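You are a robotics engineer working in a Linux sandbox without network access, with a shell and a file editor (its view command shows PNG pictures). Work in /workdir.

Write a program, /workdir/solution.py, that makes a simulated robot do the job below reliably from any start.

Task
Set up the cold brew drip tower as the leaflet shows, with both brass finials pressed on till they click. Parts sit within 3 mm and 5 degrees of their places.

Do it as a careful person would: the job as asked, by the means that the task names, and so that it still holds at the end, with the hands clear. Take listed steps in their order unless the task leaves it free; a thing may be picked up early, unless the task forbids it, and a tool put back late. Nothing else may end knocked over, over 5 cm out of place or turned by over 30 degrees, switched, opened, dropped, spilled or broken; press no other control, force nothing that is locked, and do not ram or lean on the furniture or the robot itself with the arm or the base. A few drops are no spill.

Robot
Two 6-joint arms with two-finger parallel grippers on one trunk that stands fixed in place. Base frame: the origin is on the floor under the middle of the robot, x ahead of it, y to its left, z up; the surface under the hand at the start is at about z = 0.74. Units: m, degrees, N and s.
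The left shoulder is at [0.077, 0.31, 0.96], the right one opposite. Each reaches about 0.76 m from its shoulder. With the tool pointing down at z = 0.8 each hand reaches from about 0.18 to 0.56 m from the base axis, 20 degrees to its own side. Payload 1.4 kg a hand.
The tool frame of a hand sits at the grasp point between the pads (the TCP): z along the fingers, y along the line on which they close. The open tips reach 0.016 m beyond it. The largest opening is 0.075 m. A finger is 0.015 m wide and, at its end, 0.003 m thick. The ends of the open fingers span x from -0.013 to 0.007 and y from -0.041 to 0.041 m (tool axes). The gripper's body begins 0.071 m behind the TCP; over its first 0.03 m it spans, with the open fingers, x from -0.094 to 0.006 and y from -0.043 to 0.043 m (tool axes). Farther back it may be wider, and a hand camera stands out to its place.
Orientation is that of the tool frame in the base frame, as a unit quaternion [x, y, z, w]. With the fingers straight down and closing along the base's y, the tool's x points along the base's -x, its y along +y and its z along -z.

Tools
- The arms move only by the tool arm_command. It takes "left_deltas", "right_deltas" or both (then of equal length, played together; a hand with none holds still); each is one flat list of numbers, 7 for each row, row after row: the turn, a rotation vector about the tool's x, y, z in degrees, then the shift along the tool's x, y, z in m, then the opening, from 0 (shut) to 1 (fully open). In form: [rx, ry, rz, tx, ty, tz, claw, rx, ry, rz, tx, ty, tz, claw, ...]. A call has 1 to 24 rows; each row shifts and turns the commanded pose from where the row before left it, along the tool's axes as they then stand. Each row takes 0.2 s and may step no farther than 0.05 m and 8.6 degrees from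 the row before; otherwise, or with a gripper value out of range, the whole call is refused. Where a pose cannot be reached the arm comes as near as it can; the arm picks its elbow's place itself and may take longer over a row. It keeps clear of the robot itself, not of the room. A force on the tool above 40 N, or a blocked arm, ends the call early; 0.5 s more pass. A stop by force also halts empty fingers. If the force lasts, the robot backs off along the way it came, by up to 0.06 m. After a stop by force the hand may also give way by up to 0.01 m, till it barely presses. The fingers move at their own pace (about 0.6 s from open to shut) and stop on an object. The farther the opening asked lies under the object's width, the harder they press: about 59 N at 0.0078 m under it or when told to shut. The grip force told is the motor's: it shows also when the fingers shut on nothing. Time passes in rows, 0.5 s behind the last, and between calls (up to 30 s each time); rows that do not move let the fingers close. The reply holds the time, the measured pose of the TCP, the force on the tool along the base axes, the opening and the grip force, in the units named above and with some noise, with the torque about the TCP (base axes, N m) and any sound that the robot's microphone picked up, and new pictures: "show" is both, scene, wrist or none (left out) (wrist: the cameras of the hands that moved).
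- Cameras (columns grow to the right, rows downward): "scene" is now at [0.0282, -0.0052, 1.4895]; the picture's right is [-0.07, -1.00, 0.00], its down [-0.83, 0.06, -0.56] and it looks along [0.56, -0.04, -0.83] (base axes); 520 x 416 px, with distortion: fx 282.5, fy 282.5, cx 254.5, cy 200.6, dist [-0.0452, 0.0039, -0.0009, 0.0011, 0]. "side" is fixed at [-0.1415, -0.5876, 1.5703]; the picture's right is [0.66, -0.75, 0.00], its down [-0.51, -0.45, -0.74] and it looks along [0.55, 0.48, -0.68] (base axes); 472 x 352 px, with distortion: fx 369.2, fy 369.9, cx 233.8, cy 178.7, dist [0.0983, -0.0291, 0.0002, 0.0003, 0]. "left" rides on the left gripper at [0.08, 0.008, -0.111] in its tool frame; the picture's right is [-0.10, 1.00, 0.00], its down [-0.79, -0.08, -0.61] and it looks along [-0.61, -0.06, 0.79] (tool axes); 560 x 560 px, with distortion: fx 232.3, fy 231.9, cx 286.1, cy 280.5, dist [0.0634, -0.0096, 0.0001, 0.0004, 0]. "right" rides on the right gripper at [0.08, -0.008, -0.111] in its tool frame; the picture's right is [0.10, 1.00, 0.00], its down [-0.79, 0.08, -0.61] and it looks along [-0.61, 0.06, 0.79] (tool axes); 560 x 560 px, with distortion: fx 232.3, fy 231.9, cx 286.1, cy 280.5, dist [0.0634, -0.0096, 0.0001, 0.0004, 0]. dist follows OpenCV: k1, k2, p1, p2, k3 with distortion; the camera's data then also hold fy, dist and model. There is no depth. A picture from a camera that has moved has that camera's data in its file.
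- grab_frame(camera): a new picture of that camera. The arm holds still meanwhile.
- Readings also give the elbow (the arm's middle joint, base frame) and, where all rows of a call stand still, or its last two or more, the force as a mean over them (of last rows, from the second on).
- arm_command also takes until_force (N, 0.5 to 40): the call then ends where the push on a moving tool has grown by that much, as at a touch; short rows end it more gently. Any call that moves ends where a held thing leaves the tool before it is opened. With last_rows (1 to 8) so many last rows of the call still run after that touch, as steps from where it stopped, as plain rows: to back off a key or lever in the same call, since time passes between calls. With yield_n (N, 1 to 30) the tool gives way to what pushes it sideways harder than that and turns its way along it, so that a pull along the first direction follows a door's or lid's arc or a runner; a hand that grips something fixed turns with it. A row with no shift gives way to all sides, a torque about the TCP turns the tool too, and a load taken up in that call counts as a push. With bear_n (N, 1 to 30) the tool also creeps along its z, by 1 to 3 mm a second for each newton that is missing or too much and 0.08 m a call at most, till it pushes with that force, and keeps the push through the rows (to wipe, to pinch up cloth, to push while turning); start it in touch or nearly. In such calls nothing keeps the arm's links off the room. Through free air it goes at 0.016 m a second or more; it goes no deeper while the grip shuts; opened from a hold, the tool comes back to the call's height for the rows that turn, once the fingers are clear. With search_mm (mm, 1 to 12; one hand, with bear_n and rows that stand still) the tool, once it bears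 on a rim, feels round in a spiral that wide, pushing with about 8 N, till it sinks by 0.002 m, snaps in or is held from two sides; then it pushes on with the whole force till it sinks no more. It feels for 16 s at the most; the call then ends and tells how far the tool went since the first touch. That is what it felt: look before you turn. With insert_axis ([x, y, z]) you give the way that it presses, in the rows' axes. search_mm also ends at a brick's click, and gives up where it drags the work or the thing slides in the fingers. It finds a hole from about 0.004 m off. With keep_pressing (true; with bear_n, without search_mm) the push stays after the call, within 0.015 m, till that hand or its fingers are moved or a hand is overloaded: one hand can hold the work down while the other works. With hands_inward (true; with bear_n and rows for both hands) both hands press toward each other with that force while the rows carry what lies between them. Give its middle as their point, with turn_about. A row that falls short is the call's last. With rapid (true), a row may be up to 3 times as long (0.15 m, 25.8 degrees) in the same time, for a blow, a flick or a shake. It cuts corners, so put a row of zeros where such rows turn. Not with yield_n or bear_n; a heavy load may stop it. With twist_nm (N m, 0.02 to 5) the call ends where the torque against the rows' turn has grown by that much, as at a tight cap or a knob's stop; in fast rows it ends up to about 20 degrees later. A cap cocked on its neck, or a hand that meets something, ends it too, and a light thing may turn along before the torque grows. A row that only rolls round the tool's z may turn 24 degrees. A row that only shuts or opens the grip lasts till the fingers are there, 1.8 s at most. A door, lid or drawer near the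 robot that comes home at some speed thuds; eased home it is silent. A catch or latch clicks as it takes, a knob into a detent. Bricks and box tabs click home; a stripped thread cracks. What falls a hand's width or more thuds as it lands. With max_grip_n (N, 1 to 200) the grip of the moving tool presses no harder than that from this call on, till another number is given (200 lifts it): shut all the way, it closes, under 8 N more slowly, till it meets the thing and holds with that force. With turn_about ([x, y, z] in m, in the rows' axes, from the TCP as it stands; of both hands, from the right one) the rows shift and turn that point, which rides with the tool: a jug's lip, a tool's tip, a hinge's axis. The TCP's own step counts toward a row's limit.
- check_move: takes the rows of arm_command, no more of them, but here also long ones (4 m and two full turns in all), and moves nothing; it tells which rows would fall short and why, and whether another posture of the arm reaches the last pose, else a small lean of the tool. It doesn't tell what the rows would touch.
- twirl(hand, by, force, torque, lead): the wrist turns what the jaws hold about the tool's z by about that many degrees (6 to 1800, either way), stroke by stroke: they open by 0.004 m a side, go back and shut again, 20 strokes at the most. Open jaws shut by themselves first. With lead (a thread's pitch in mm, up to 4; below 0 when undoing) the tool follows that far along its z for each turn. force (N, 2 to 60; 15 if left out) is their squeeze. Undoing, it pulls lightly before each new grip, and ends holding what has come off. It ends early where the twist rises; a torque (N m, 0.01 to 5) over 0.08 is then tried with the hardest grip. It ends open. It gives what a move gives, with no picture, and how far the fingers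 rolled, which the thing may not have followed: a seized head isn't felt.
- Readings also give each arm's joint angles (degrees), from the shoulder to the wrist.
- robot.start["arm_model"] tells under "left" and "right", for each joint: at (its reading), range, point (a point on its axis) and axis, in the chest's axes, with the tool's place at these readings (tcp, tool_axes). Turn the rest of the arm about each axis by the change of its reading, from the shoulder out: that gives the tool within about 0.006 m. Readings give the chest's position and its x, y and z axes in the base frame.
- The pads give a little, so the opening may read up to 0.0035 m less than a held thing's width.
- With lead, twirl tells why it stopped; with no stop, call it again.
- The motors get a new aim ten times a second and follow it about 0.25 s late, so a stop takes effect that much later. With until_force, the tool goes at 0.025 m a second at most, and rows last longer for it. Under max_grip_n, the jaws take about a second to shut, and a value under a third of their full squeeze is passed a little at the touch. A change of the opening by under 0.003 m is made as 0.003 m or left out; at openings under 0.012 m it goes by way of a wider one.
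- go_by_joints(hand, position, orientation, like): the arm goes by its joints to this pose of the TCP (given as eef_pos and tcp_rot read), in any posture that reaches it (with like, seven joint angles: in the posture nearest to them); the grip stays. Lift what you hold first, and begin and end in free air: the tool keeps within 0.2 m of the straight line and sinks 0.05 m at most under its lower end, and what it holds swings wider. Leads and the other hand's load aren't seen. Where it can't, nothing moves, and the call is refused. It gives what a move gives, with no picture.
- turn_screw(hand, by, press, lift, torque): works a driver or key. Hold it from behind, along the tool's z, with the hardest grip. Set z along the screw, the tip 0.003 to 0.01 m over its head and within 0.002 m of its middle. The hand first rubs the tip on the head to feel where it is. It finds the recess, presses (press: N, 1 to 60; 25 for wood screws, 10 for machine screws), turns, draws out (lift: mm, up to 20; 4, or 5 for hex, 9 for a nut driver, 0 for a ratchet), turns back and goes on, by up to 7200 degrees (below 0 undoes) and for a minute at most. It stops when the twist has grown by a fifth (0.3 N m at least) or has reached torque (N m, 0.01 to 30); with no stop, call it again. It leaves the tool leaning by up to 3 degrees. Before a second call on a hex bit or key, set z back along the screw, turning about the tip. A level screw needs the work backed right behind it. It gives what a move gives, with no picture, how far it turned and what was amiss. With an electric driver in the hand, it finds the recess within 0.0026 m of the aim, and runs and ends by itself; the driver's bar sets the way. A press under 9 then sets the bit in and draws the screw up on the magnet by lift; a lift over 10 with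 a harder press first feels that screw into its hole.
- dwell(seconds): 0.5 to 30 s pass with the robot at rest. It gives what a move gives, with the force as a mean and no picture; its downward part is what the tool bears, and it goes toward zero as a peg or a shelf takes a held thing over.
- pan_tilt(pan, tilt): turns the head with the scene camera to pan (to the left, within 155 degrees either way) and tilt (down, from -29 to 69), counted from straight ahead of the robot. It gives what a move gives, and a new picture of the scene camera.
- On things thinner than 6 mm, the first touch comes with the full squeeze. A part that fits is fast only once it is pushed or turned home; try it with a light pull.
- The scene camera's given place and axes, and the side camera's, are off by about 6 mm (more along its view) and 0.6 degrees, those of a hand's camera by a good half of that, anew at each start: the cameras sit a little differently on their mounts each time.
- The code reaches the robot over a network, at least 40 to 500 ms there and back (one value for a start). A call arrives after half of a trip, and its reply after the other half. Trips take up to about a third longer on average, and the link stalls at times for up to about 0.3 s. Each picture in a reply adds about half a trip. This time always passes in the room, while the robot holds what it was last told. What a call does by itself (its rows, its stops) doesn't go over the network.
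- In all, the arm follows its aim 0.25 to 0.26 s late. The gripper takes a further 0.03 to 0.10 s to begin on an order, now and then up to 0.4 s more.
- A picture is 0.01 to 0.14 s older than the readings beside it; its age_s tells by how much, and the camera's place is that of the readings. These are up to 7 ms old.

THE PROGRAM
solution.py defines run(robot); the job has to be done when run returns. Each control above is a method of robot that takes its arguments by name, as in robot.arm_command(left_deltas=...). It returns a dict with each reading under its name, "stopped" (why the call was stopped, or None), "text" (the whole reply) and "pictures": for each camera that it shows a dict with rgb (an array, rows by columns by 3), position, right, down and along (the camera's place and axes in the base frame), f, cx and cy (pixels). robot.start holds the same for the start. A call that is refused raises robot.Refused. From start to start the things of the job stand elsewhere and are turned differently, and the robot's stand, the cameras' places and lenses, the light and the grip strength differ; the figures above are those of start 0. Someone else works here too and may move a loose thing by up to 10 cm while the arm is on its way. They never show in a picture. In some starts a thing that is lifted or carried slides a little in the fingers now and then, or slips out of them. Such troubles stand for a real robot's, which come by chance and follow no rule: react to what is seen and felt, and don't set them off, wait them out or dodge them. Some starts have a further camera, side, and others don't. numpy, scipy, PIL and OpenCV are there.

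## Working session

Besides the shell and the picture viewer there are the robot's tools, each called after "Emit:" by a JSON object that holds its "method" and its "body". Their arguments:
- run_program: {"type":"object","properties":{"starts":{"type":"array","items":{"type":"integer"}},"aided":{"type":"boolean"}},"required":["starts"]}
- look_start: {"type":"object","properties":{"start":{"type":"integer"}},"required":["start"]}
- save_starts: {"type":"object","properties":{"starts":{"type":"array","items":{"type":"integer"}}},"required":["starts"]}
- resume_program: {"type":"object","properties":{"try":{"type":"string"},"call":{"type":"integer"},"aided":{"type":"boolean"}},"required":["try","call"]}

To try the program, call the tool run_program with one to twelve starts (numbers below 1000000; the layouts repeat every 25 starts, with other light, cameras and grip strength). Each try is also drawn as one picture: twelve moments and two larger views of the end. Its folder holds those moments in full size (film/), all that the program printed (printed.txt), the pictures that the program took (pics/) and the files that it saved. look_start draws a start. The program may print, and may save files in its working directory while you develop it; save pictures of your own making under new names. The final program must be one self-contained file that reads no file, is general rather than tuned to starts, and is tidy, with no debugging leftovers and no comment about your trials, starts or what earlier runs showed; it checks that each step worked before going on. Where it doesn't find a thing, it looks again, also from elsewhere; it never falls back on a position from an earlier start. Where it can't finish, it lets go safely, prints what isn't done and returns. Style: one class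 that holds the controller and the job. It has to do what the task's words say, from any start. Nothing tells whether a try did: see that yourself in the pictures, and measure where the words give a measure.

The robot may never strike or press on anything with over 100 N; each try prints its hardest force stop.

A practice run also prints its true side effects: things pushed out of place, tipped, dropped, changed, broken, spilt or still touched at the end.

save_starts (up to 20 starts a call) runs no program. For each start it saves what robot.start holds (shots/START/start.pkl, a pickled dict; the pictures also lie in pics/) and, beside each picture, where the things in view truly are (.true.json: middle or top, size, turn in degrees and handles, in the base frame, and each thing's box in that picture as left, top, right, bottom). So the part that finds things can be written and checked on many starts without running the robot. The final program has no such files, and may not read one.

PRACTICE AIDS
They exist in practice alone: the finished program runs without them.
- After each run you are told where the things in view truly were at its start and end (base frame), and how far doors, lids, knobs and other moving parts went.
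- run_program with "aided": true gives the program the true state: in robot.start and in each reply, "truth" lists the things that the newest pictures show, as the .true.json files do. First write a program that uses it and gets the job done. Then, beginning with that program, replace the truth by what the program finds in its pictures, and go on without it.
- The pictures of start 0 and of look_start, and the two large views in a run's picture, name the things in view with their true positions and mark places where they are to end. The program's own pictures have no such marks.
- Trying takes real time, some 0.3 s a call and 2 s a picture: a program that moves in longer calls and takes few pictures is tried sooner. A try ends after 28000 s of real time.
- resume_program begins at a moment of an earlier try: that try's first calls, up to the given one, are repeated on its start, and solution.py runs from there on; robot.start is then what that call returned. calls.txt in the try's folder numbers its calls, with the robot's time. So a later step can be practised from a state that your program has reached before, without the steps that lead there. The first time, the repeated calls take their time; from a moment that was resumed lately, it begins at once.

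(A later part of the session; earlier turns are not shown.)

```bash
cd /workdir; ls; wc -l dev/main.py dev/job.py dev/hook.py; cat dev/mk.sh
```

```text
__pycache__
dev
pics
runs
shots
solution.py
start0
v
  862 dev/main.py
  916 dev/job.py
  112 dev/hook.py
 1890 total
#!/bin/bash
cd /workdir; cat dev/main.py dev/job.py > dev/sol.py
if [ "$1" = final ]; then cp dev/sol.py solution.py; else cat dev/sol.py dev/hook.py > solution.py; fi
python3 -m py_compile solution.py
```

```bash
cd /workdir; sed -n 1,420p dev/main.py
```

```text
"""Sets up the cold brew drip tower.

Every thing on the table has a known shape. Its place is found by laying that shape's edges over the
pictures; the same fit tells where the hand truly is, and how a part sits between the fingers.
Shapes are written in mm, everything else is in m and radians unless it says otherwise.
"""
from functools import cache, lru_cache
from heapq import heappop, heappush
from itertools import product
from operator import itemgetter
from types import SimpleNamespace

import cv2
import numpy as np
from scipy.spatial.transform import Rotation

MM = 1e-3
DEG = np.pi / 180
UP = np.array([0.0, 0.0, 1.0])
TABLE = 0.74
WALLS = 0.64
TIGHTEST = -0.012
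HOPELESS = 100.0
HANDS = ("left", "right")


# ---------------------------------------------------------------- poses

def pose(p=(0, 0, 0), R=None):
    T = np.eye(4)
    T[:3, 3] = p
    if R is not None:
        T[:3, :3] = R
    return T


def turn(vector):
    return cv2.Rodrigues(np.asarray(vector, float))[0]


def inv(T):
    return pose(-T[:3, :3].T @ T[:3, 3], T[:3, :3].T)


def apply(T, points):
    return np.asarray(points) @ T[:3, :3].T + T[:3, 3]


def exp6(twist):
    return pose(twist[:3], turn(twist[3:]))


def log6(T):
    return np.r_[T[:3, 3], Rotation.from_matrix(T[:3, :3]).as_rotvec()]


def adjoint(T):
    """Carries a small twist from the frame T into the frame that T is given in."""
    R = T[:3, :3]
    return np.block([[R, np.cross(T[:3, 3], R.T).T], [np.zeros((3, 3)), R]])


def shifted(T, offset):
    T = T.copy()
    T[..., :3, 3] += offset
    return T


def spun(angle):
    return pose(R=turn(UP * angle))


def between(A, B, share):
    twist = log6(inv(A) @ B)
    return A @ exp6(twist * share)


def waypoints(A, B):
    """Poses about 15 mm or 6 degrees apart, from A to B."""
    twist = log6(inv(A) @ B)
    count = int(np.linalg.norm(twist * [1, 1, 1, 0.15, 0.15, 0.15]) / 0.015) + 2
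    return [A @ exp6(twist * share) for share in np.linspace(0, 1, count)]


def spread(xy, z, tilt, yaw):
    """How far a pose may be off, from mm and degrees."""
    return np.diag([xy * MM, xy * MM, z * MM, tilt * DEG, tilt * DEG, yaw * DEG])


def heading_of(T):
    return np.arctan2(-T[0, 1], T[1, 1])


def tilt_of(T):
    return np.arccos(np.clip(T[2, 2], -1, 1))


def askew(A, B):
    """The angle between the z axes of two poses."""
    return tilt_of(inv(A) @ B)


def tool_axes(heading, pitch):
    """Fingers leaning by pitch from straight down toward heading, closing along a level line."""
    return turn(UP * heading) @ turn([0, -pitch, 0]) @ np.diag([-1.0, 1.0, -1.0])


def node(name, local, parent=None, shape=None, **more):
    """A frame in a tree of frames."""
    return SimpleNamespace(name=name, local=local, parent=parent, shape=shape, **more)


def world(n):
    return n.local if n.parent is None else world(n.parent) @ n.local


def middle(n):
    return apply(world(n), n.shape.centre)


def lineage(n):
    return [] if n is None else [n.name] + lineage(n.parent)


def attach(n, parent):
    T = world(n)
    n.parent = parent
    n.local = T if parent is None else inv(world(parent)) @ T


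# ---------------------------------------------------------------- shapes

# Where a level outline shows as an edge: on the side near the eye or far from it, as the top or bottom
# edge of a wall, only from above or below, or only as the part of a top that stands against what is behind.
NEAR, FAR, TOP, BOTTOM, ABOVE, BELOW, SKYLINE, ALWAYS = range(8)


def circle(r, y=0, x=0, n=48):
    angle = np.arange(n) * 2 * np.pi / n
    return np.c_[np.cos(angle), np.sin(angle)] * r + [x, y]


def hull(*discs):
    points = np.vstack([circle(r, y, x, 96) for x, y, r in discs])
    return cv2.convexHull(points.astype(np.float32))[:, 0].astype(float)


def rounded(length, width, r):
    return hull(*[(i * (length / 2 - r), j * (width / 2 - r), r) for i in (-1, 1) for j in (-1, 1)])


def rim(length, width):
    return [(0, side * (width / 2 - 2), length, 4, 10) for side in (-1, 1)] \
        + [(side * (length / 2 - 2), 0, 4, width, 10) for side in (-1, 1)]


def make_shape(loops=(), flanks=(), cones=(), glass=(), slabs=(), bars=(), wire=()):
    """loops: level outlines (outline, z, where seen). flanks: round walls whose sides show as edges.
    cones, glass: the round solids (r0, z0, r1, z1, x, y). slabs: flat solids (outline, z0, z1, hole).
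    bars: low ribs that hide nothing (x, y, length, width, height). wire: a line that always shows."""
    rows = []
    for line, z, seen in loops:
        line = np.vstack([line, line[:1]])
        run = np.r_[0, np.cumsum(np.linalg.norm(np.diff(line, axis=0), axis=1))]
        n = int(max(24, run[-1]))
        at = (np.arange(n) + 0.5) * run[-1] / n
        xy = np.c_[np.interp(at, run, line[:, 0]), np.interp(at, run, line[:, 1])]
        along = np.roll(xy, -1, 0) - np.roll(xy, 1, 0)
        along /= np.linalg.norm(along, axis=1)[:, None]
        rows.append(np.c_[xy, np.full(n, z), along, np.zeros(n), np.full(n, run[-1] / n), np.full(n, seen)])
    for a, b in zip(wire[:-1], wire[1:]):
        length = np.linalg.norm(b - a)
        n = int(2 * length)
        at = (np.arange(n)[:, None] + 0.5) / n
        rows.append(np.c_[a + at * (b - a), np.tile([*(b - a) / length, length / n, ALWAYS], (n, 1))])
    rows = np.vstack(rows)
    flanks, cones, glass = [[np.array(c + (0,) * (6 - len(c))) * MM for c in group]
                            for group in (flanks, cones, glass)]
    planes = []
    for line, z0, z1, hole in slabs:
        line = cv2.approxPolyDP(line.astype(np.float32), 0.6, True)[:, 0].astype(float)
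        side = np.roll(line, -1, 0) - line
        normal = np.c_[side[:, 1], -side[:, 0], np.zeros(len(side))] / np.linalg.norm(side, axis=1)[:, None]
        reach = np.r_[np.sum(normal[:, :2] * line, 1), z1, -z0] - 0.5
        planes.append((np.vstack([normal, UP, -UP]), reach * MM, hole * MM))
    skin = [rows[::12, :3] * MM]
    for r0, z0, r1, z1, x, y in cones + glass:
        for t in np.linspace(0, 1, int((z1 - z0) / 0.015) + 2):
            skin.append(np.c_[circle(r0 + t * (r1 - r0), y, x, 10), np.full(10, z0 + t * (z1 - z0))])
    skin = np.vstack(skin)
    centre = (skin.min(0) + skin.max(0)) / 2
    return SimpleNamespace(points=rows[:, :3] * MM, along=rows[:, 3:6], length=rows[:, 6] * MM, seen=rows[:, 7],
                           flanks=flanks, cones=cones, glass=glass, slabs=planes, bars=np.array(bars) * MM, skin=skin,
                           centre=centre, radius=np.linalg.norm(skin - centre, axis=1).max() + 0.004)


def pillar_shape(h):
    return make_shape(
        loops=[(circle(11.85), 0.1, BOTTOM), (circle(12.1), 12, NEAR), (circle(11.9), h - 0.15, TOP),
               (circle(3.6), h + 21.65, SKYLINE)],
        flanks=[(11.85, 0, 11.85, h), (4.88, h, 4.88, h + 20)], cones=[(12, 0, 12, h), (5, h, 5, h + 21)])


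PEGS = (-75, 75)
PLATE = hull((0, 0, 42), *[(0, y, 17) for y in PEGS])
SHAPES = {
    "base": make_shape(
        loops=[(rounded(123.4, 198.4, 3), 2.7, NEAR), (rounded(123.9, 198.9, 3), 20.8, FAR), (circle(40.9), 21.8, NEAR),
               (circle(38.6), 29, FAR), (circle(41), 28.7, NEAR), (circle(36.7), 22, FAR)]
        + [(circle(4.8, y), 22, NEAR) for y in PEGS] + [(circle(3.4, y), 35.9, SKYLINE) for y in PEGS],
        flanks=[(4.85, 22, 4.85, 34, 0, y) for y in PEGS], cones=[(5, 22, 5, 35, 0, y) for y in PEGS],
        slabs=[(rounded(123, 198, 3), 3, 21, 0)]),
    "frame tray": make_shape(
        loops=[(rounded(297.4, 257.4, 12), 0, NEAR), (rounded(300, 260, 12), 9.1, FAR)],
        slabs=[(rounded(297, 257, 12), -20, 4, 0)],
        bars=rim(300, 260) + [(x, y, 80, 8, 16) for x in (-95, 20) for y in (-46, 46)]
        + [(115, y, 9, 9, 17) for y in (-90, -30, 30, 90)]),
    "glass tray": make_shape(
        loops=[(rounded(258.1, 258.1, 12), 0.8, NEAR), (rounded(260, 260, 12), 9.8, FAR),
               (circle(31.8, 75, 75), 3.9, NEAR)],
        flanks=[(31.8, 4, 31.8, 44, 75, 75)], cones=[(32, 4, 32, 44, 75, 75)],
        slabs=[(rounded(258, 258, 12), -20, 4, 0)], bars=rim(260, 260)),
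    "long pillar": pillar_shape(115),
    "short pillar": pillar_shape(90),
    "plate": make_shape(
        loops=[(PLATE, 0, BOTTOM), (PLATE, 10, TOP), (circle(26.15), 10, ABOVE), (circle(26.2), 0.15, FAR),
               (circle(26.15), 0, BELOW)] + [(circle(5.4, y), 10, ABOVE) for y in PEGS],
        slabs=[(PLATE, 0, 10, 26)]),
    "carafe": make_shape(
        loops=[(circle(36.4), 4.35, NEAR), (circle(23.1), 62.9, NEAR), (circle(23.2), 79.75, NEAR),
               (circle(20.8), 85.3, SKYLINE)],
        flanks=[(23.2, 63, 23.2, 79), (35.9, 4, 35.9, 38)],
        glass=[(36, 0, 36, 42), (36, 42, 22, 62), (23, 62, 23, 85)]),
    "grounds chamber": make_shape(
        loops=[(circle(24.8), 2.6, NEAR), (circle(29.65), 47.85, NEAR), (circle(29.55), 56.6, NEAR),
               (circle(29.4), 59.5, SKYLINE)],
        flanks=[(29.6, 48, 29.6, 56), (29.2, 27, 29.2, 48), (25.5, 3, 25.5, 22)],
        glass=[(25, 0, 25, 24), (29, 24, 29, 60)]),
    "water chamber": make_shape(
        loops=[(circle(23.8), 20.9, NEAR), (circle(29.5), 102.85, NEAR), (circle(29.4), 111.6, NEAR),
               (circle(29), 114.6, SKYLINE)],
        flanks=[(29.5, 103, 29.5, 111), (28.8, 42, 28.8, 103), (25.2, 23, 25.2, 34)],
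        glass=[(2, 0, 7, 20), (25, 20, 25, 38), (29, 38, 29, 115)]),
    "filter": make_shape(
        loops=[(circle(21.1), 3.8, ABOVE), (circle(6.3), 62.3, BOTTOM), (circle(6.5), 78.4, SKYLINE)],
        flanks=[(7.35, 64, 7.35, 77), (1.85, 4, 1.85, 62)], cones=[(7, 63, 7, 79), (21, 0, 21, 3.5)]),
    "lid": make_shape(
        loops=[(circle(23.8), 0, BOTTOM), (circle(29.6), 7.5, BOTTOM), (circle(29.7), 13.3, SKYLINE),
               (circle(8.6), 14.8, NEAR), (circle(7.3), 32.7, SKYLINE)],
        flanks=[(8.75, 15, 8.75, 31)], cones=[(8.6, 15, 8.6, 32), (30, 8, 30, 13), (24, 0, 24, 8)]),
    "finial": make_shape(
        loops=[(circle(10.9), 0, BOTTOM), (circle(3.8), 28.65, SKYLINE)],
        flanks=[(10.85, 0, 10.85, 17), (11.1, 17, 9.7, 23.5), (9.6, 23.5, 6.2, 27.2)],
        cones=[(11, 0, 11, 18), (11, 18, 6, 28)]),
}
FINGER_OUTLINE = np.array([(-36.9, 0, -29.1), (-7.2, 0, 13.9), (5.3, 0, 14.7), (6.3, 2.4, 14.4),
                           (6.5, 7.15, -12.7), (7.9, 22.6, -54.1)])
FINGER_CORNERS = np.array([(-7, 0, 15), (6, 0, 15), (-7, 3, 15), (6, 3, 15), (7, 0, -62), (7, 27, -62),
                           (8, 23, -53), (-58, 0, -58), (-58, 26, -58)]) * MM
CAMERA_BALL = (86, 0, -119, 23)

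# The parts as they come in their trays: kind, tray, place in the tray.
KIT = [(kind, tray + " tray", pose(np.array(place) * MM)) for kind, tray, place in [
    ("long pillar", "frame", (115, 90, 4)), ("long pillar", "frame", (115, 30, 4)),
    ("short pillar", "frame", (115, -30, 4)), ("short pillar", "frame", (115, -90, 4)),
    ("plate", "frame", (-95, 0, 16)), ("plate", "frame", (20, 0, 16)), ("carafe", "glass", (75, -45, 4)),
    ("grounds chamber", "glass", (-20, 80, 4)), ("filter", "glass", (-20, -5, 4)),
    ("water chamber", "glass", (75, 75, 6)), ("lid", "glass", (-20, -88, 4)), ("finial", "glass", (-95, 40, 4)),
    ("finial", "glass", (-95, -40, 4))]]

# The leaflet's steps: kind, the place of its foot on the base (y, z), the height at which its foot meets the
# seat's mouth or tip, and the earlier steps whose parts make that seat.
STEPS = [SimpleNamespace(kind=kind, y=y * MM, z=z * MM, depth=(entry - z) * MM, on=on) for kind, y, z, entry, on in [
    ("carafe", 0, 22, 29, []), ("long pillar", -75, 22, 36, []), ("long pillar", 75, 22, 36, []),
    ("plate", 0, 137, 159, [1, 2]), ("grounds chamber", 0, 121, 145, [3]), ("filter", 0, 125, 181, [4]),
    ("short pillar", -75, 147, 159, [1]), ("short pillar", 75, 147, 159, [2]), ("plate", 0, 237, 259, [6, 7]),
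    ("finial", 75, 247, 259, [7]), ("finial", -75, 247, 259, [6]), ("water chamber", 0, 209, 224, [8]),
    ("lid", 0, 317, 324, [11])]]


def handling(width, heights, ahead, pitch, gap, play, rise=25, hover=18):
    """width: across the grip. heights: of the grip above the foot, best first. ahead: of the grip from the TCP,
    best first. pitch: the best lean of the fingers (degrees). gap: opening to come by. play: of the part in its
    seat. rise: lift that frees it from its tray. hover: height over the seat's mouth at which it arrives."""
    return SimpleNamespace(width=width * MM, heights=np.array(heights) * MM, ahead=np.array(ahead) * MM,
                           pitch=pitch * DEG, gap=gap * MM, play=play, rise=rise * MM, hover=hover * MM)


HANDLING = {
    "carafe": handling(46, [74], [5], 40, 72, 0.8),
    "long pillar": handling(24, [70, 85, 100, 50, 25], [0, 8], 45, 46, 0.4),
    "short pillar": handling(24, [58, 70, 80, 40, 20], [0, 8], 45, 46, 0.6),
    "plate": handling(67, [5.5], [5, 12], 30, 75, 0.6, hover=12),
    "grounds chamber": handling(59, [50, 38], [0], 40, 75, 0.9),
    "filter": handling(14, [71], [7, 11], 40, 36, 1.2),
    "finial": handling(22, [13], [7, 10], 45, 44, 0.7),
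    "water chamber": handling(59, [100, 80, 60], [0], 50, 75, 1.0, rise=50, hover=34),
    "lid": handling(17, [26.5], [7, 11], 40, 40, 1.2),
}


@cache
def grips(kind):
    """The ways to hold a part, best first: the tool's pose in the part's frame, the point between the pads, and
    a cost. A plate is taken between its big hole and one end; a steep finger would wedge in the hole."""
    how, found = HANDLING[kind], []
    plate = kind == "plate"
    fingers, body = gripper_balls(how.width + 0.006)
    pitches = np.arange(0, 38, 2.5) if plate else np.r_[0:91:5, 100:180:10, -170:0:10]
    for pitch, (first, height), (second, ahead), aside in product(
            pitches * DEG, enumerate(how.heights), enumerate(how.ahead), (-0.0585, 0.0585) if plate else (0,)):
        R, point = tool_axes(0, pitch), np.array([0, aside, height])
        T = pose(point - ahead * R[:, 2], R)
        near, close = [np.min(distance_to(SHAPES[kind], apply(T, b[:, :3])) - b[:, 3]) for b in (body, fingers)]
        lean = abs(pitch - how.pitch) / DEG
        cost = min(lean ** 2 / 100, 6 + lean / 10) + 0.7 * first ** 1.5 + 3 * second + 3 * (plate and lean > 6) \
            * (pitch > how.pitch) + (max(15 - near / MM, 0) / 6) ** 2
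        if near > 0.003 and (plate or close > -0.001):
            found.append(SimpleNamespace(pose=T, point=point, pitch=pitch, cost=cost))
    return sorted(found, key=lambda grip: grip.cost)


def waiting(kind, grip):
    """Where the open hand waits before it goes down to a grip."""
    return shifted(grip, 0.03 * UP if kind == "plate" else 0.015 * UP - 0.035 * grip[..., :3, 2])


def visible_edges(shape, eye):
    """Points, directions and lengths of the edges that face an eye given in the shape's frame."""
    sight = eye - shape.points
    facing = (sight[:, 0] * shape.along[:, 1] - sight[:, 1] * shape.along[:, 0]) \
        / np.linalg.norm(sight[:, :2], axis=1).clip(1e-6)
    above = sight[:, 2] > 0
    shows = np.choose(shape.seen.astype(int), [
        facing > 0.05, (facing < -0.05) & above, above | (facing > 0), ~above | (facing > 0), above, ~above,
        (facing < 0) == above, True])
    points, along, length = [shape.points[shows]], [shape.along[shows]], [shape.length[shows]]
    for r0, z0, r1, z1, x, y in shape.flanks:
        e = eye - [x, y, 0]
        graze = (r0 + (r1 - r0) * (e[2] - z0) / (z1 - z0)) / max(np.hypot(*e[:2]), 1e-6)
        if abs(graze) >= 1:
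            continue
        size = np.hypot(r1 - r0, z1 - z0)
        n = int(max(2, size / MM))
        at = (np.arange(n)[:, None] + 0.5) / n
        for side in (-1, 1):
            angle = np.arctan2(e[1], e[0]) + side * np.arccos(graze)
            out = np.array([np.cos(angle), np.sin(angle), 0])
            a, b = out * r0 + [x, y, z0], out * r1 + [x, y, z1]
            points.append(a + at * (b - a))
            along.append(np.tile(side * (b - a) / size, (n, 1)))
            length.append(np.full(n, size / n))
    return np.concatenate(points), np.concatenate(along), np.concatenate(length)


def hidden_by(shape, eye, points, own):
    """Which points the shape hides from the eye, all in the shape's frame."""
    ray = points - eye
    end = 1 - MM / np.linalg.norm(ray, axis=1)
    rise = np.where(np.abs(ray[:, 2]) < 1e-9, 1e-9, ray[:, 2])
    hidden = np.zeros(len(points), bool)
    grow = -0.4 * MM if own else 0.0
    for r0, z0, r1, z1, x, y in shape.cones + ([] if own else shape.glass):
        a, b = (z0 - grow - eye[2]) / rise, (z1 + grow - eye[2]) / rise
        first, last = np.maximum(np.minimum(a, b), 0), np.minimum(np.maximum(a, b), end)
        slope = (r1 - r0) / (z1 - z0)
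        r, dr, e = r0 + grow + slope * (eye[2] - z0), slope * rise, eye[:2] - [x, y]
        A, B, C = ray[:, 0] ** 2 + ray[:, 1] ** 2 - dr ** 2, ray[:, :2] @ e - r * dr, e @ e - r * r
        nearest = np.clip(-B / np.where(np.abs(A) < 1e-12, 1e-12, A), first, last)
        hidden |= (first < last) & (np.minimum.reduce([A * t * t + 2 * B * t + C for t in (first, last, nearest)]) < 0)
    for normals, reach, hole in shape.slabs:
        speed = ray @ normals.T
        speed = np.where(np.abs(speed) < 1e-9, 1e-9, speed)
        t = (reach - normals @ eye) / speed
        first = np.where(speed < 0, t, 0).max(1).clip(0)
        last = np.minimum(np.where(speed > 0, t, 1).min(1), end)
        widest = np.maximum(*[np.linalg.norm(eye[:2] + u[:, None] * ray[:, :2], axis=1) for u in (first, last)])
        hidden |= (first < last) & (widest > hole + 0.3 * MM)
    return hidden


def distance_to(shape, points):
    """Distance of points in the shape's frame from its solids; below zero inside."""
    best = np.full(points.shape[:-1], np.inf)
    height = points[..., 2]
    parts = []
    for r0, z0, r1, z1, x, y in shape.cones + shape.glass:
        r = r0 + (r1 - r0) * np.clip((height - z0) / (z1 - z0), 0, 1)
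        parts.append((np.hypot(points[..., 0] - x, points[..., 1] - y) - r, np.maximum(z0 - height, height - z1)))
    for normals, reach, hole in shape.slabs:
        beyond = points @ normals.T - reach
        aside = beyond[..., :-2].max(-1)
        if hole:
            aside = np.maximum(aside, hole - np.hypot(points[..., 0], points[..., 1]))
        parts.append((aside, beyond[..., -2:].max(-1)))
    for x, y, length, width, top in shape.bars:
        parts.append((np.maximum(abs(points[..., 0] - x) - length / 2, abs(points[..., 1] - y) - width / 2),
                      height - top))
    for aside, beyond in parts:
        best = np.minimum(best, np.hypot(aside.clip(0), beyond.clip(0)) + np.maximum(aside, beyond).clip(None, 0))
    return best


def stances(kind):
    """The poses in which a part can rest on a level surface, upright first. A lying one has its foot toward -x."""
    shape, found = SHAPES[kind], [np.eye(4)]
    if kind == "plate":
        return found
    profile = np.c_[np.hypot(*shape.skin[:, :2].T), shape.skin[:, 2]] / MM
    outline = cv2.convexHull(np.vstack([profile, profile * [-1, 1]]).astype(np.float32))
    corners = cv2.approxPolyDP(outline, 1.5, True)[:, 0] * MM
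    for a, b in zip(corners, np.roll(corners, -1, 0)):
        length = np.linalg.norm(b - a)
        along = (b - a) / length
        out = along[::-1] * [1, -1]
        balance = (shape.centre[::2] - a) @ along
        if out[0] > -0.1 and out[1] > -0.5 and length > 0.016 and -0.004 < balance < length + 0.004:
            found.append(pose(UP * (out @ a), turn([0, np.arctan2(out[0], -out[1]), 0])))
    return found
```

```bash
cd /workdir; sed -n 420,862p dev/main.py
```

```text
def resting(kind, stance, spot, heading):
    """A part in a stance with its middle over a spot."""
    T = spun(heading) @ stance
    return shifted(T, spot - apply(T, SHAPES[kind].centre) * [1, 1, 0])


@lru_cache(64)
def gripper_balls(opening):
    """The hand as balls in the tool frame (x, y, z, radius): the fingers, and all behind them."""
    fingers = []
    for z in (14, 6, -4, -16, -30, -44, -58):
        back, thick = -7 - 0.7 * (14 - z), np.interp(z, (-54, -13, 15), (23, 7, 2.4))
        for x in np.linspace(back, 6, int((6 - back) / 14) + 2):
            fingers += [(x, side * (opening / MM / 2 + y), z, 1) for side in (-1, 1) for y in (0, thick)]
    half = max(43, opening / MM / 2 + 27) - 8
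    body = [(x, y, z, 9) for x in np.linspace(-86, -1, 6) for y in np.linspace(-half, half, 7) for z in (-69, -92)]
    body += [(-44, 0, z, 33) for z in range(-115, -260, -25)] + [(-100, 0, -165, 40), CAMERA_BALL]
    body += [(x, 0, -122, 6) for x in range(0, 70, 10)]
    return np.array(fingers) * MM, np.array(body) * MM


# ---------------------------------------------------------------- pictures

def make_view(picture, camera):
    height, width = picture["rgb"].shape[:2]
    return SimpleNamespace(
        camera=camera, image=picture["rgb"].astype(np.float32), size=np.array([width, height]),
        focal=np.array([picture["f"], picture.get("fy", picture["f"])]),
        middle=np.array([picture["cx"], picture["cy"]]), dist=np.asarray(picture.get("dist", np.zeros(5)), float),
        free=np.ones((height, width), np.uint8), responses={})


def camera_pose(picture):
    u, _, v = np.linalg.svd(np.c_[picture["right"], picture["down"], picture["along"]])
    return pose(picture["position"], u @ v)


def pixels(view, points):
    """Pixels of points in the camera's frame."""
    depth = np.maximum(points[..., 2], 1e-3)
    x, y = points[..., 0] / depth, points[..., 1] / depth
    k1, k2, p1, p2, k3 = view.dist
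    r2 = x * x + y * y
    q = np.minimum(r2, 3.5)
    gain = 1 + q * (k1 + q * (k2 + q * k3))
    return np.stack([x * gain + 2 * p1 * x * y + p2 * (r2 + 2 * x * x),
                     y * gain + p1 * (r2 + 2 * y * y) + 2 * p2 * x * y], -1) * view.focal + view.middle


def inside(view, uv):
    return (uv[..., 0] > 3) & (uv[..., 0] < view.size[0] - 4) & (uv[..., 1] > 3) & (uv[..., 1] < view.size[1] - 4)


def usable(view, uv):
    """Whether pixels lie in the picture and clear of the robot, and their whole-number places."""
    within = inside(view, uv)
    whole = np.where(within[..., None], uv, 0).round().astype(int)
    return within & (view.free[whole[..., 1], whole[..., 0]] > 0), whole


def mask_own_gripper(view, opening):
    blocked = np.zeros_like(view.free)
    solids = [(FINGER_CORNERS + [0, opening / 2, 0]) * [1, side, 1] for side in (-1, 1)]
    half = max(0.043, opening / 2 + 0.027)
    solids.append([(x, y, z) for x in (0.008, -0.094) for y in (-half, half) for z in (-0.061, -0.11)])
    solids.append([(x, y, z) for x in (-0.012, -0.07) for y in (-0.03, 0.03) for z in (-0.1, -0.17)])
    for corners in solids:
        uv = pixels(view, apply(inv(view.camera.local), corners)).clip(-2000, 2000)
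        cv2.fillConvexPoly(blocked, cv2.convexHull(uv.round().astype(np.int32)), 1)
    view.free = 1 - cv2.dilate(blocked, np.ones((5, 5), np.uint8))


def edge_samples(view, things, blockers, spacing):
    """For each thing, evenly spaced points on those of its edges that the picture should show."""
    camera = world(view.camera)
    eye = camera[:3, 3]
    solids = [(b, world(b)) for b in blockers]
    found = []
    for thing in things:
        T = world(thing)
        points, along, length = visible_edges(thing.shape, apply(inv(T), eye))
        M = inv(camera) @ T
        seen = apply(M, points)
        uv = pixels(view, seen)
        step = pixels(view, seen + along @ M[:3, :3].T * 1e-4) - uv
        speed = np.linalg.norm(step, axis=1).clip(1e-9)
        count = np.floor(np.cumsum(np.minimum(speed * length / 1e-4 / spacing, 1)))
        keep = np.flatnonzero((np.diff(count, prepend=0) > 0) & (seen[:, 2] > 0.02) & usable(view, uv)[0])
        places = apply(T, points[keep])
        rays = (places - eye) / np.linalg.norm(places - eye, axis=1)[:, None]
        clear = np.ones(len(keep), bool)
        for blocker, B in solids:
            centre = apply(B, blocker.shape.centre) - eye
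            near = clear & (centre @ centre - (rays @ centre) ** 2 < blocker.shape.radius ** 2)
            if near.any():
                back = inv(B)
                clear[near] = ~hidden_by(blocker.shape, apply(back, eye), apply(back, places[near]), blocker is thing)
        keep = keep[clear]
        if len(keep):
            found.append(SimpleNamespace(view=view, thing=thing, points=points[keep], along=along[keep], uv=uv[keep],
                                         normal=np.c_[-step[keep, 1], step[keep, 0]] / speed[keep, None]))
    return found


def find_edges(samples, reach):
    """Notes the colour steps across each sample: how far off they lie and how clear they are."""
    offsets = np.arange(-reach - 2, reach + 2.01, 0.5)
    across = samples.uv[:, None] + offsets[:, None] * samples.normal[:, None]
    aside = samples.normal[:, None, ::-1] * [1, -1]
    colours = sum(cv2.remap(samples.view.image, (across + k * aside).astype(np.float32), None, cv2.INTER_CUBIC,
                            borderMode=cv2.BORDER_REPLICATE) for k in (-1.2, 0, 1.2)) / 3
    colours = (colours[:, :-2] + 2 * colours[:, 1:-1] + colours[:, 2:]) / 4
    step = np.linalg.norm(colours[:, 3:] - colours[:, :-3], axis=2) / 1.5
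    level = (colours[:, 4:-1] + colours[:, 1:-4]).mean(2) / 2
    a, b, c = step[:, :-2], step[:, 1:-1], step[:, 2:]
    contrast = b / (2.5 + 0.03 * level)
    peak = (b > a) & (b >= c) & (contrast > 0.7)
    samples.offsets = np.where(peak, offsets[3:-4] + 0.25 + 0.25 * (a - c) / np.minimum(a - 2 * b + c, -1e-6), 0)
    samples.clarity = np.where(peak, contrast ** 2 / (contrast ** 2 + 4), 0)


def edge_equations(samples, loose, scale):
    """Misfit of the samples in pixels, its weights, and how it changes with each loose node."""
    view = samples.view
    places = apply(world(samples.thing), samples.points)
    camera = world(view.camera)
    seen = apply(inv(camera), places)
    uv = pixels(view, seen)
    misfit = samples.offsets - np.sum((uv - samples.uv) * samples.normal, 1)[:, None]
    likely = samples.clarity * np.exp(-0.5 * (misfit / scale) ** 2)
    best = np.arange(len(uv)), likely.argmax(1)
    samples.match = likely[best]
    weight = likely[best] / (likely.sum(1) + 0.15) * np.sqrt(samples.clarity[best]) / max(scale, 0.7) ** 2
    pull = np.stack([np.sum((pixels(view, seen + 1e-5 * axis) - uv) * samples.normal, 1) / 1e-5
                     for axis in np.eye(3)], 1) @ camera[:3, :3].T
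    moved, moving = lineage(samples.thing), lineage(view.camera)
    columns, slopes = [], []
    for k, (n, leeway, _) in enumerate(loose):
        sign = (n.name in moved) - (n.name in moving)
        if sign:
            T = world(n)
            slopes.append(sign * np.c_[pull @ T[:3, :3], np.cross(places - T[:3, 3], pull) @ T[:3, :3]] @ leeway)
            columns += range(6 * k, 6 * k + 6)
    return misfit[best], weight, columns, np.hstack(slopes) if slopes else np.zeros((len(uv), 0))


def fit(views, things, loose, blockers=None, scales=(3, 2, 1.3, 0.9), spacing=3.0):
    """Moves the loose nodes (node, leeway, expected pose) till the things' edges lie on the pictures' edges.
    Returns each thing's match (0 to 1) with its number of samples, and each loose node's covariance."""
    leeways = [np.linalg.inv(leeway + 1e-8 * np.eye(6)) for _, leeway, _ in loose]
    for scale in scales:
        groups = [s for view in views for s in edge_samples(view, things, blockers or things, spacing)]
        for samples in groups:
            find_edges(samples, np.ceil(2.5 * scale + 1))
        for _ in range(3):
            H = np.eye(6 * len(loose))
            g = -np.concatenate([back @ log6(inv(expected) @ n.local) for (n, _, expected), back in zip(loose, leeways)])
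            for samples in groups:
                misfit, weight, columns, slopes = edge_equations(samples, loose, scale)
                H[np.ix_(columns, columns)] += slopes.T @ (slopes * weight[:, None])
                g[columns] += slopes.T @ (weight * misfit)
            step = np.linalg.solve(H, g).reshape(-1, 6)
            for (n, leeway, _), change in zip(loose, step):
                n.local = n.local @ exp6(leeway @ change)
    result = SimpleNamespace(match={}, count={}, doubt={}, groups=groups)
    for thing in things:
        matches = np.concatenate([s.match for s in groups if s.thing is thing] + [[]])
        result.count[thing.name] = len(matches)
        result.match[thing.name] = matches.sum() / max(len(matches), 1)
    result.mean, count = mean_match(result, things), sum(result.count.values())
    result.worth = result.mean * count / (count + 20)
    covariance = np.linalg.inv(H)
    for k, (n, leeway, _) in enumerate(loose):
        result.doubt[n.name] = leeway @ covariance[6 * k:6 * k + 6, 6 * k:6 * k + 6] @ leeway.T
    return result


def mean_match(result, things):
    counts = [result.count[thing.name] for thing in things]
    return np.dot(counts, [result.match[thing.name] for thing in things]) / max(sum(counts), 1)


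def edge_response(view, blur):
    """For twelve directions, how near each pixel is to an edge across that direction."""
    if blur not in view.responses:
        smooth = cv2.GaussianBlur(np.log(view.image + 40), (0, 0), 0.9)
        gx, gy = cv2.Sobel(smooth, -1, 1, 0) / 8, cv2.Sobel(smooth, -1, 0, 1) / 8
        xx, xy, yy = (gx * gx).sum(2), (gx * gy).sum(2), (gy * gy).sum(2)
        angle = 0.5 * np.arctan2(2 * xy, xx - yy)
        strength = (xx + yy) / (xx + yy + 0.06 ** 2) * view.free
        disc = cv2.getStructuringElement(cv2.MORPH_ELLIPSE, (2 * blur + 1, 2 * blur + 1))
        view.responses[blur] = np.stack([
            cv2.GaussianBlur(cv2.dilate(strength * np.cos(angle - k * np.pi / 12) ** 16, disc), (0, 0), 0.6 * blur)
            for k in range(12)])
    return view.responses[blur]


def guesses(views, things, n, leeway, tries=2000, keep=4, blur=3):
    """The poses of a node, within its leeway, at which the things' edges agree best with the pictures, each with
    its score."""
    T, sights = world(n), []
    for view in views:
        groups = edge_samples(view, things, things, 6.0)
        if groups:
            ends = np.stack([np.vstack([apply(inv(T) @ world(s.thing), s.points + reach * s.along) for s in groups])
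                             for reach in (0, 1e-3)])
            chosen = np.linspace(0, ends.shape[1] - 1, min(ends.shape[1], 250)).astype(int)
            sights.append((view, ends[:, None, chosen], inv(world(view.camera)) @ T))
    if not sights:
        return [(0.0, n.local)]

    def agreement(draws):
        twist = draws @ leeway.T
        R, shift = Rotation.from_rotvec(twist[:, 3:]).as_matrix(), twist[:, None, :3]
        score = -0.002 * (draws ** 2).sum(1)
        for view, ends, to_camera in sights:
            moved = (ends - shift) @ R if n.name in lineage(view.camera) else ends @ R.transpose(0, 2, 1) + shift
            uv, beside = pixels(view, apply(to_camera, moved))
            way = beside - uv
            bins = np.round(np.arctan2(way[..., 0], -way[..., 1]) * 12 / np.pi).astype(int) % 12
            good, whole = usable(view, uv)
            response = edge_response(view, blur)[bins, whole[..., 1], whole[..., 0]]
            score += np.where(good, response, 0.15).mean(1) / len(views)
        return score

    random = np.random.default_rng(0)
    used = np.abs(leeway).sum(0) > 1e-6
    draws = random.normal(size=(tries, 6)) * used
    draws[0] = 0
    scores = np.concatenate([agreement(part) for part in np.array_split(draws, tries // 1000 + 1)])
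    for shrink in (0.25, 0.1, 0.04):
        best = draws[np.argsort(-scores)[:30]]
        draws = np.vstack([best, np.repeat(best, 15, 0) + random.normal(size=(450, 6)) * used * shrink])
        scores = agreement(draws)
    distinct = []
    for k in np.argsort(-scores)[:150]:
        if all(np.linalg.norm(draws[k] - draws[other]) > 0.3 for other in distinct):
            distinct.append(k)
    return [(scores[k], n.local @ exp6(leeway @ draws[k])) for k in distinct[:keep]]


def locate(views, things, n, leeway, blockers=None, **search):
    """Puts a node at the pose that fits best of all within its leeway."""
    expected, best = n.local, None
    for _, guess in guesses(views, things, n, leeway, **search):
        n.local = guess
        result = fit(views, things, [(n, 2 * leeway, expected)], blockers, scales=(2.5, 1.5, 0.9))
        if best is None or result.worth > best.worth:
            best, best.local = result, n.local
    n.local = best.local
    return best


def blank_edges(view, groups):
    """Leaves the edges that are accounted for out of a view."""
    for samples in groups:
        for uv in samples.uv[samples.match > 0.4]:
            cv2.circle(view.free, uv.round().astype(int).tolist(), 2, 0, -1)
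    view.responses.clear()


def changes(before, now):
    """The pixels at which the picture of a fixed camera has changed."""
    ratio = np.subtract(*[np.log(cv2.GaussianBlur(view.image, (0, 0), 1) + 30) for view in (now, before)])
    change = np.linalg.norm(ratio - np.median(ratio, axis=(0, 1)), axis=2)
    return (change > max(0.08, 7 * np.median(change))).astype(np.uint8)


def rays_through(view, mask, most=24):
    """Rays from a camera through points spread over the marked pixels."""
    weight = cv2.GaussianBlur(mask.astype(np.float32), (0, 0), 2.5)
    matrix = np.array([[view.focal[0], 0, view.middle[0]], [0, view.focal[1], view.middle[1]], [0, 0, 1]])
    rays = []
    while len(rays) < most and weight.max() > 0.25:
        pixel = cv2.minMaxLoc(weight)[3]
        flat = cv2.undistortPoints(np.array([[pixel]], float), matrix, view.dist)
        rays.append(world(view.camera)[:3, :3] @ np.r_[flat.ravel(), 1])
        cv2.circle(weight, pixel, 10, 0, -1)
    return rays


def lying_about(kind, floors):
    """The ways in which a part may stand or lie near spots, each as a pose with its leeway."""
    found = []
    for floor, stance in product(floors, stances(kind)):
        upright = abs(stance[2, 2]) > 0.99
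        headings = range(0, 180, 30) if kind == "plate" else [0] if upright else range(0, 360, 30)
        found += [(resting(kind, stance, floor + 0.002 * UP, heading * DEG), spread(20, 4, 4, 12 * (len(headings) > 1)))
                  for heading in headings]
    return found


def level(shape, T, leeway):
    """A leeway along the room's axes and about the middle of a shape at T, in that shape's frame."""
    return adjoint(inv(T) @ pose(apply(T, shape.centre))) @ leeway


def try_pose(views, shape, T, leeway, blockers):
    probe = node("probe", T, None, shape)
    result = fit(views, [probe], [(probe, level(shape, T, leeway), T)], blockers + [probe], spacing=2.0)
    result.local, result.views = probe.local, views
    return result


def search(views, shape, candidates, blockers):
    """Tries a shape at and around candidate poses, and returns its best fits to the pictures."""
    rough = []
    for T, leeway in candidates:
        if views and all(inside(view, pixels(view, apply(inv(world(view.camera)) @ T, shape.centre))) for view in views):
            probe = node("probe", T, None, shape)
            rough += guesses(views, [probe], probe, level(shape, T, leeway), tries=1500, keep=2)
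    return [try_pose(views, shape, T, spread(8, 8, 8, 8), blockers)
            for _, T in sorted(rough, key=lambda guess: -guess[0])[:24]]


# ---------------------------------------------------------------- the arms

JOINT_LIMITS = np.array([(-148, 148), (-88, 118), (2, 175), (-88, 88), (2, 178), (-118, 118)]) * DEG
JOINT_STIFFNESS = (270, 270, 270, 12, 12, 12)
UPPER_ARM, FOREARM, WRIST, HAND, CRANK, ELBOW_BEND = 0.264, 0.2523, 0.074, 0.166, 0.044, 13.77 * DEG


def side_of(hand):
    return 1 if hand == "left" else -1


def arm_foot(hand):
    return np.array([0.06, 0.3 * side_of(hand), 0.96])


def parking(hand):
    """Where a hand waits, out of the other's way and of the head's sight of the table."""
    return pose([0.28, 0.41 * side_of(hand), 1.02], tool_axes(0.3 * side_of(hand), 15 * DEG))


def bearing(hand, point):
    return np.arctan2(*(point - arm_foot(hand))[1::-1])


def distance_to_stand(points):
    """Distance from the platform and the two posts that carry the arms."""
    x, y, z = np.moveaxis(points, -1, 0)
    return np.minimum(np.hypot((x - 0.158).clip(0), (z - 0.853).clip(0)),
                      np.hypot((np.hypot(x - 0.06, abs(y) - 0.3) - 0.062).clip(0), (z - 1.0).clip(0)))


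def posture(hand, T):
    """The arm at one or many tool poses: a point, the axis and the angle of each joint, how far the wrist is
    twisted, and the room left to the nearest limit."""
    def dot(a, b):
        return np.sum(a * b, -1, keepdims=True)

    x, z, tcp = T[..., :3, 0], T[..., :3, 2], T[..., :3, 3]
    wrist = tcp - CRANK * x - HAND * z
    out = (wrist - arm_foot(hand)) * [1, 1, 0]
    out /= np.sqrt(dot(out, out))
    across = np.cross(UP, out)
    lean = np.arctan2(dot(z, out), dot(z, UP)) % (2 * np.pi)
    shoulder = arm_foot(hand) + 0.02 * out
    bend = wrist - WRIST * (np.sin(lean) * out + np.cos(lean) * UP)
    r, h = dot(bend - shoulder, out), dot(bend - shoulder, UP)
    elbow = np.arccos(np.clip((r * r + h * h - UPPER_ARM ** 2 - FOREARM ** 2) / (2 * UPPER_ARM * FOREARM), -1, 1))
    lift = np.arctan2(r, h) - np.arctan2(FOREARM * np.sin(elbow), UPPER_ARM + FOREARM * np.cos(elbow))
    yaw_axis = np.cos(lean) * out - np.sin(lean) * UP
    yaw = np.arccos(np.clip(dot(z, across), -1, 1))
    roll = np.arctan2(dot(x, np.cross(z, yaw_axis)), dot(x, yaw_axis))
    angles = np.concatenate([np.arctan2(out[..., 1:2], out[..., :1]), lift, elbow + ELBOW_BEND,
                             lean - lift - elbow - ELBOW_BEND, yaw, roll], -1)
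    camera = distance_to_stand(tcp + (CAMERA_BALL[0] * x + CAMERA_BALL[2] * z) * MM) - CAMERA_BALL[3] * MM
    room = np.concatenate([angles - JOINT_LIMITS[:, 0], JOINT_LIMITS[:, 1] - angles, camera[..., None] * DEG / MM,
                           (UPPER_ARM + FOREARM - np.hypot(r, h)) * DEG / (2 * MM)], -1).min(-1)
    points = [arm_foot(hand), shoulder, shoulder + UPPER_ARM * (np.sin(lift) * out + np.cos(lift) * UP), bend,
              wrist, wrist]
    return SimpleNamespace(points=points, axes=[UP, across, across, across, yaw_axis, z], angles=angles, room=room,
                           across=across, twist=np.hypot(yaw - np.pi / 2, roll)[..., 0])


def bent(hand, T, changes):
    """The tool's pose after the joints have turned on from T by these angles."""
    arm = posture(hand, T)
    for point, axis, change in list(zip(arm.points, arm.axes, changes))[::-1]:
        R = turn(axis * change)
        T = pose(point - R @ point, R) @ T
    return T


def ways(hand, start, goal):
    """Corners of ways from one tool pose to another, the low and direct ones first. The others rise higher, draw
    the hand in toward the arm's foot while it swings over, or turn all joints evenly."""
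    def lifted(T, height, most=1.0):
        return shifted(T, np.clip(height - T[2, 3], 0, most) * UP)

    def drawn_in(T, pull, height):
        return shifted(lifted(T, height), -pull * spun(bearing(hand, T[:3, 3]))[:3, 0])

    def reach(T):
        return np.linalg.norm((T[:3, 3] - arm_foot(hand))[:2])

    heights = min(start[2, 3], goal[2, 3]) + np.arange(0, 0.36, 0.02)
    for height in heights:
        high, low = [[lifted(T, height, most) for T in (start, goal)] for most in (1.0, 0.03)]
        yield [start, *high, goal]
        for (a, b), pull in ((high, 0.06), (low, 0.06), (low, 0.12), (low, 0.18), (low, -0.06)):
            yield [start, a, drawn_in(between(a, b, 0.5), pull, height), b, goal]
        for radius in (0.36, 0.28):
            yield [start, low[0], *[drawn_in(T, max(reach(T) - radius, 0), height) for T in low], low[1], goal]
    for first, second in product(heights[::2], heights[::4]):
        a, b = lifted(start, first), lifted(goal, second)
        change = posture(hand, b).angles - posture(hand, a).angles
        yield [start, a, *[bent(hand, a, share * change) for share in (0.25, 0.5, 0.75)], b, goal]


def leaning(hand, T, force):
    """The pose to aim at so that the tool, held still at T, pushes with a force."""
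    arm = posture(hand, T)
    torques = [np.cross(axis, T[:3, 3] - point) @ force for point, axis in zip(arm.points, arm.axes)]
    return bent(hand, T, np.divide(torques, JOINT_STIFFNESS))


def error_terms(hand, T):
    """How the true tool pose may differ from a reading T, one column for each cause at its usual size:
    joint zeros, sag under weight, a shift of the measured room, and the camera's mount."""
    arm = posture(hand, T)
    R, p = T[:3, :3], T[:3, 3]
    points, axes = np.array(arm.points), np.array(arm.axes)
    joints = np.r_[(np.cross(axes, p - points) @ R).T, (axes @ R).T]
    weights = [(10, points[1:3].mean(0), 1), (10, points[2:4].mean(0), 2), (5, points[4], 3),
               (7, apply(T, [-0.04, 0, -0.1]), 5)]
    torque = np.array([sum(w * np.cross(UP, at - points[j]) @ axes[j] for w, at, last in weights if last >= j)
                       for j in range(6)])
    room = adjoint(inv(T) @ pose([0.45, 0, TABLE])) @ spread(8, 3, 0.1, 0.6)
    return np.hstack([joints * 2.5 * DEG, joints * torque * 0.15 * DEG, room, spread(1, 1, 0.3, 0.3)])


LOCAL_ERROR = spread(0.8, 0.8, 0.15, 0.15) ** 2
CHANCE_ERROR = spread(0.5, 0.5, 0.08, 0.08) ** 2


def likeness(A, B):
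    """Near 1 for tool poses in which the arm errs alike, falling to 0 with their distance."""
    return np.exp(-np.sum(((A - B) / [0.7, 0.7, 0.7, 0.15]) ** 2, axis=(-2, -1)))
```

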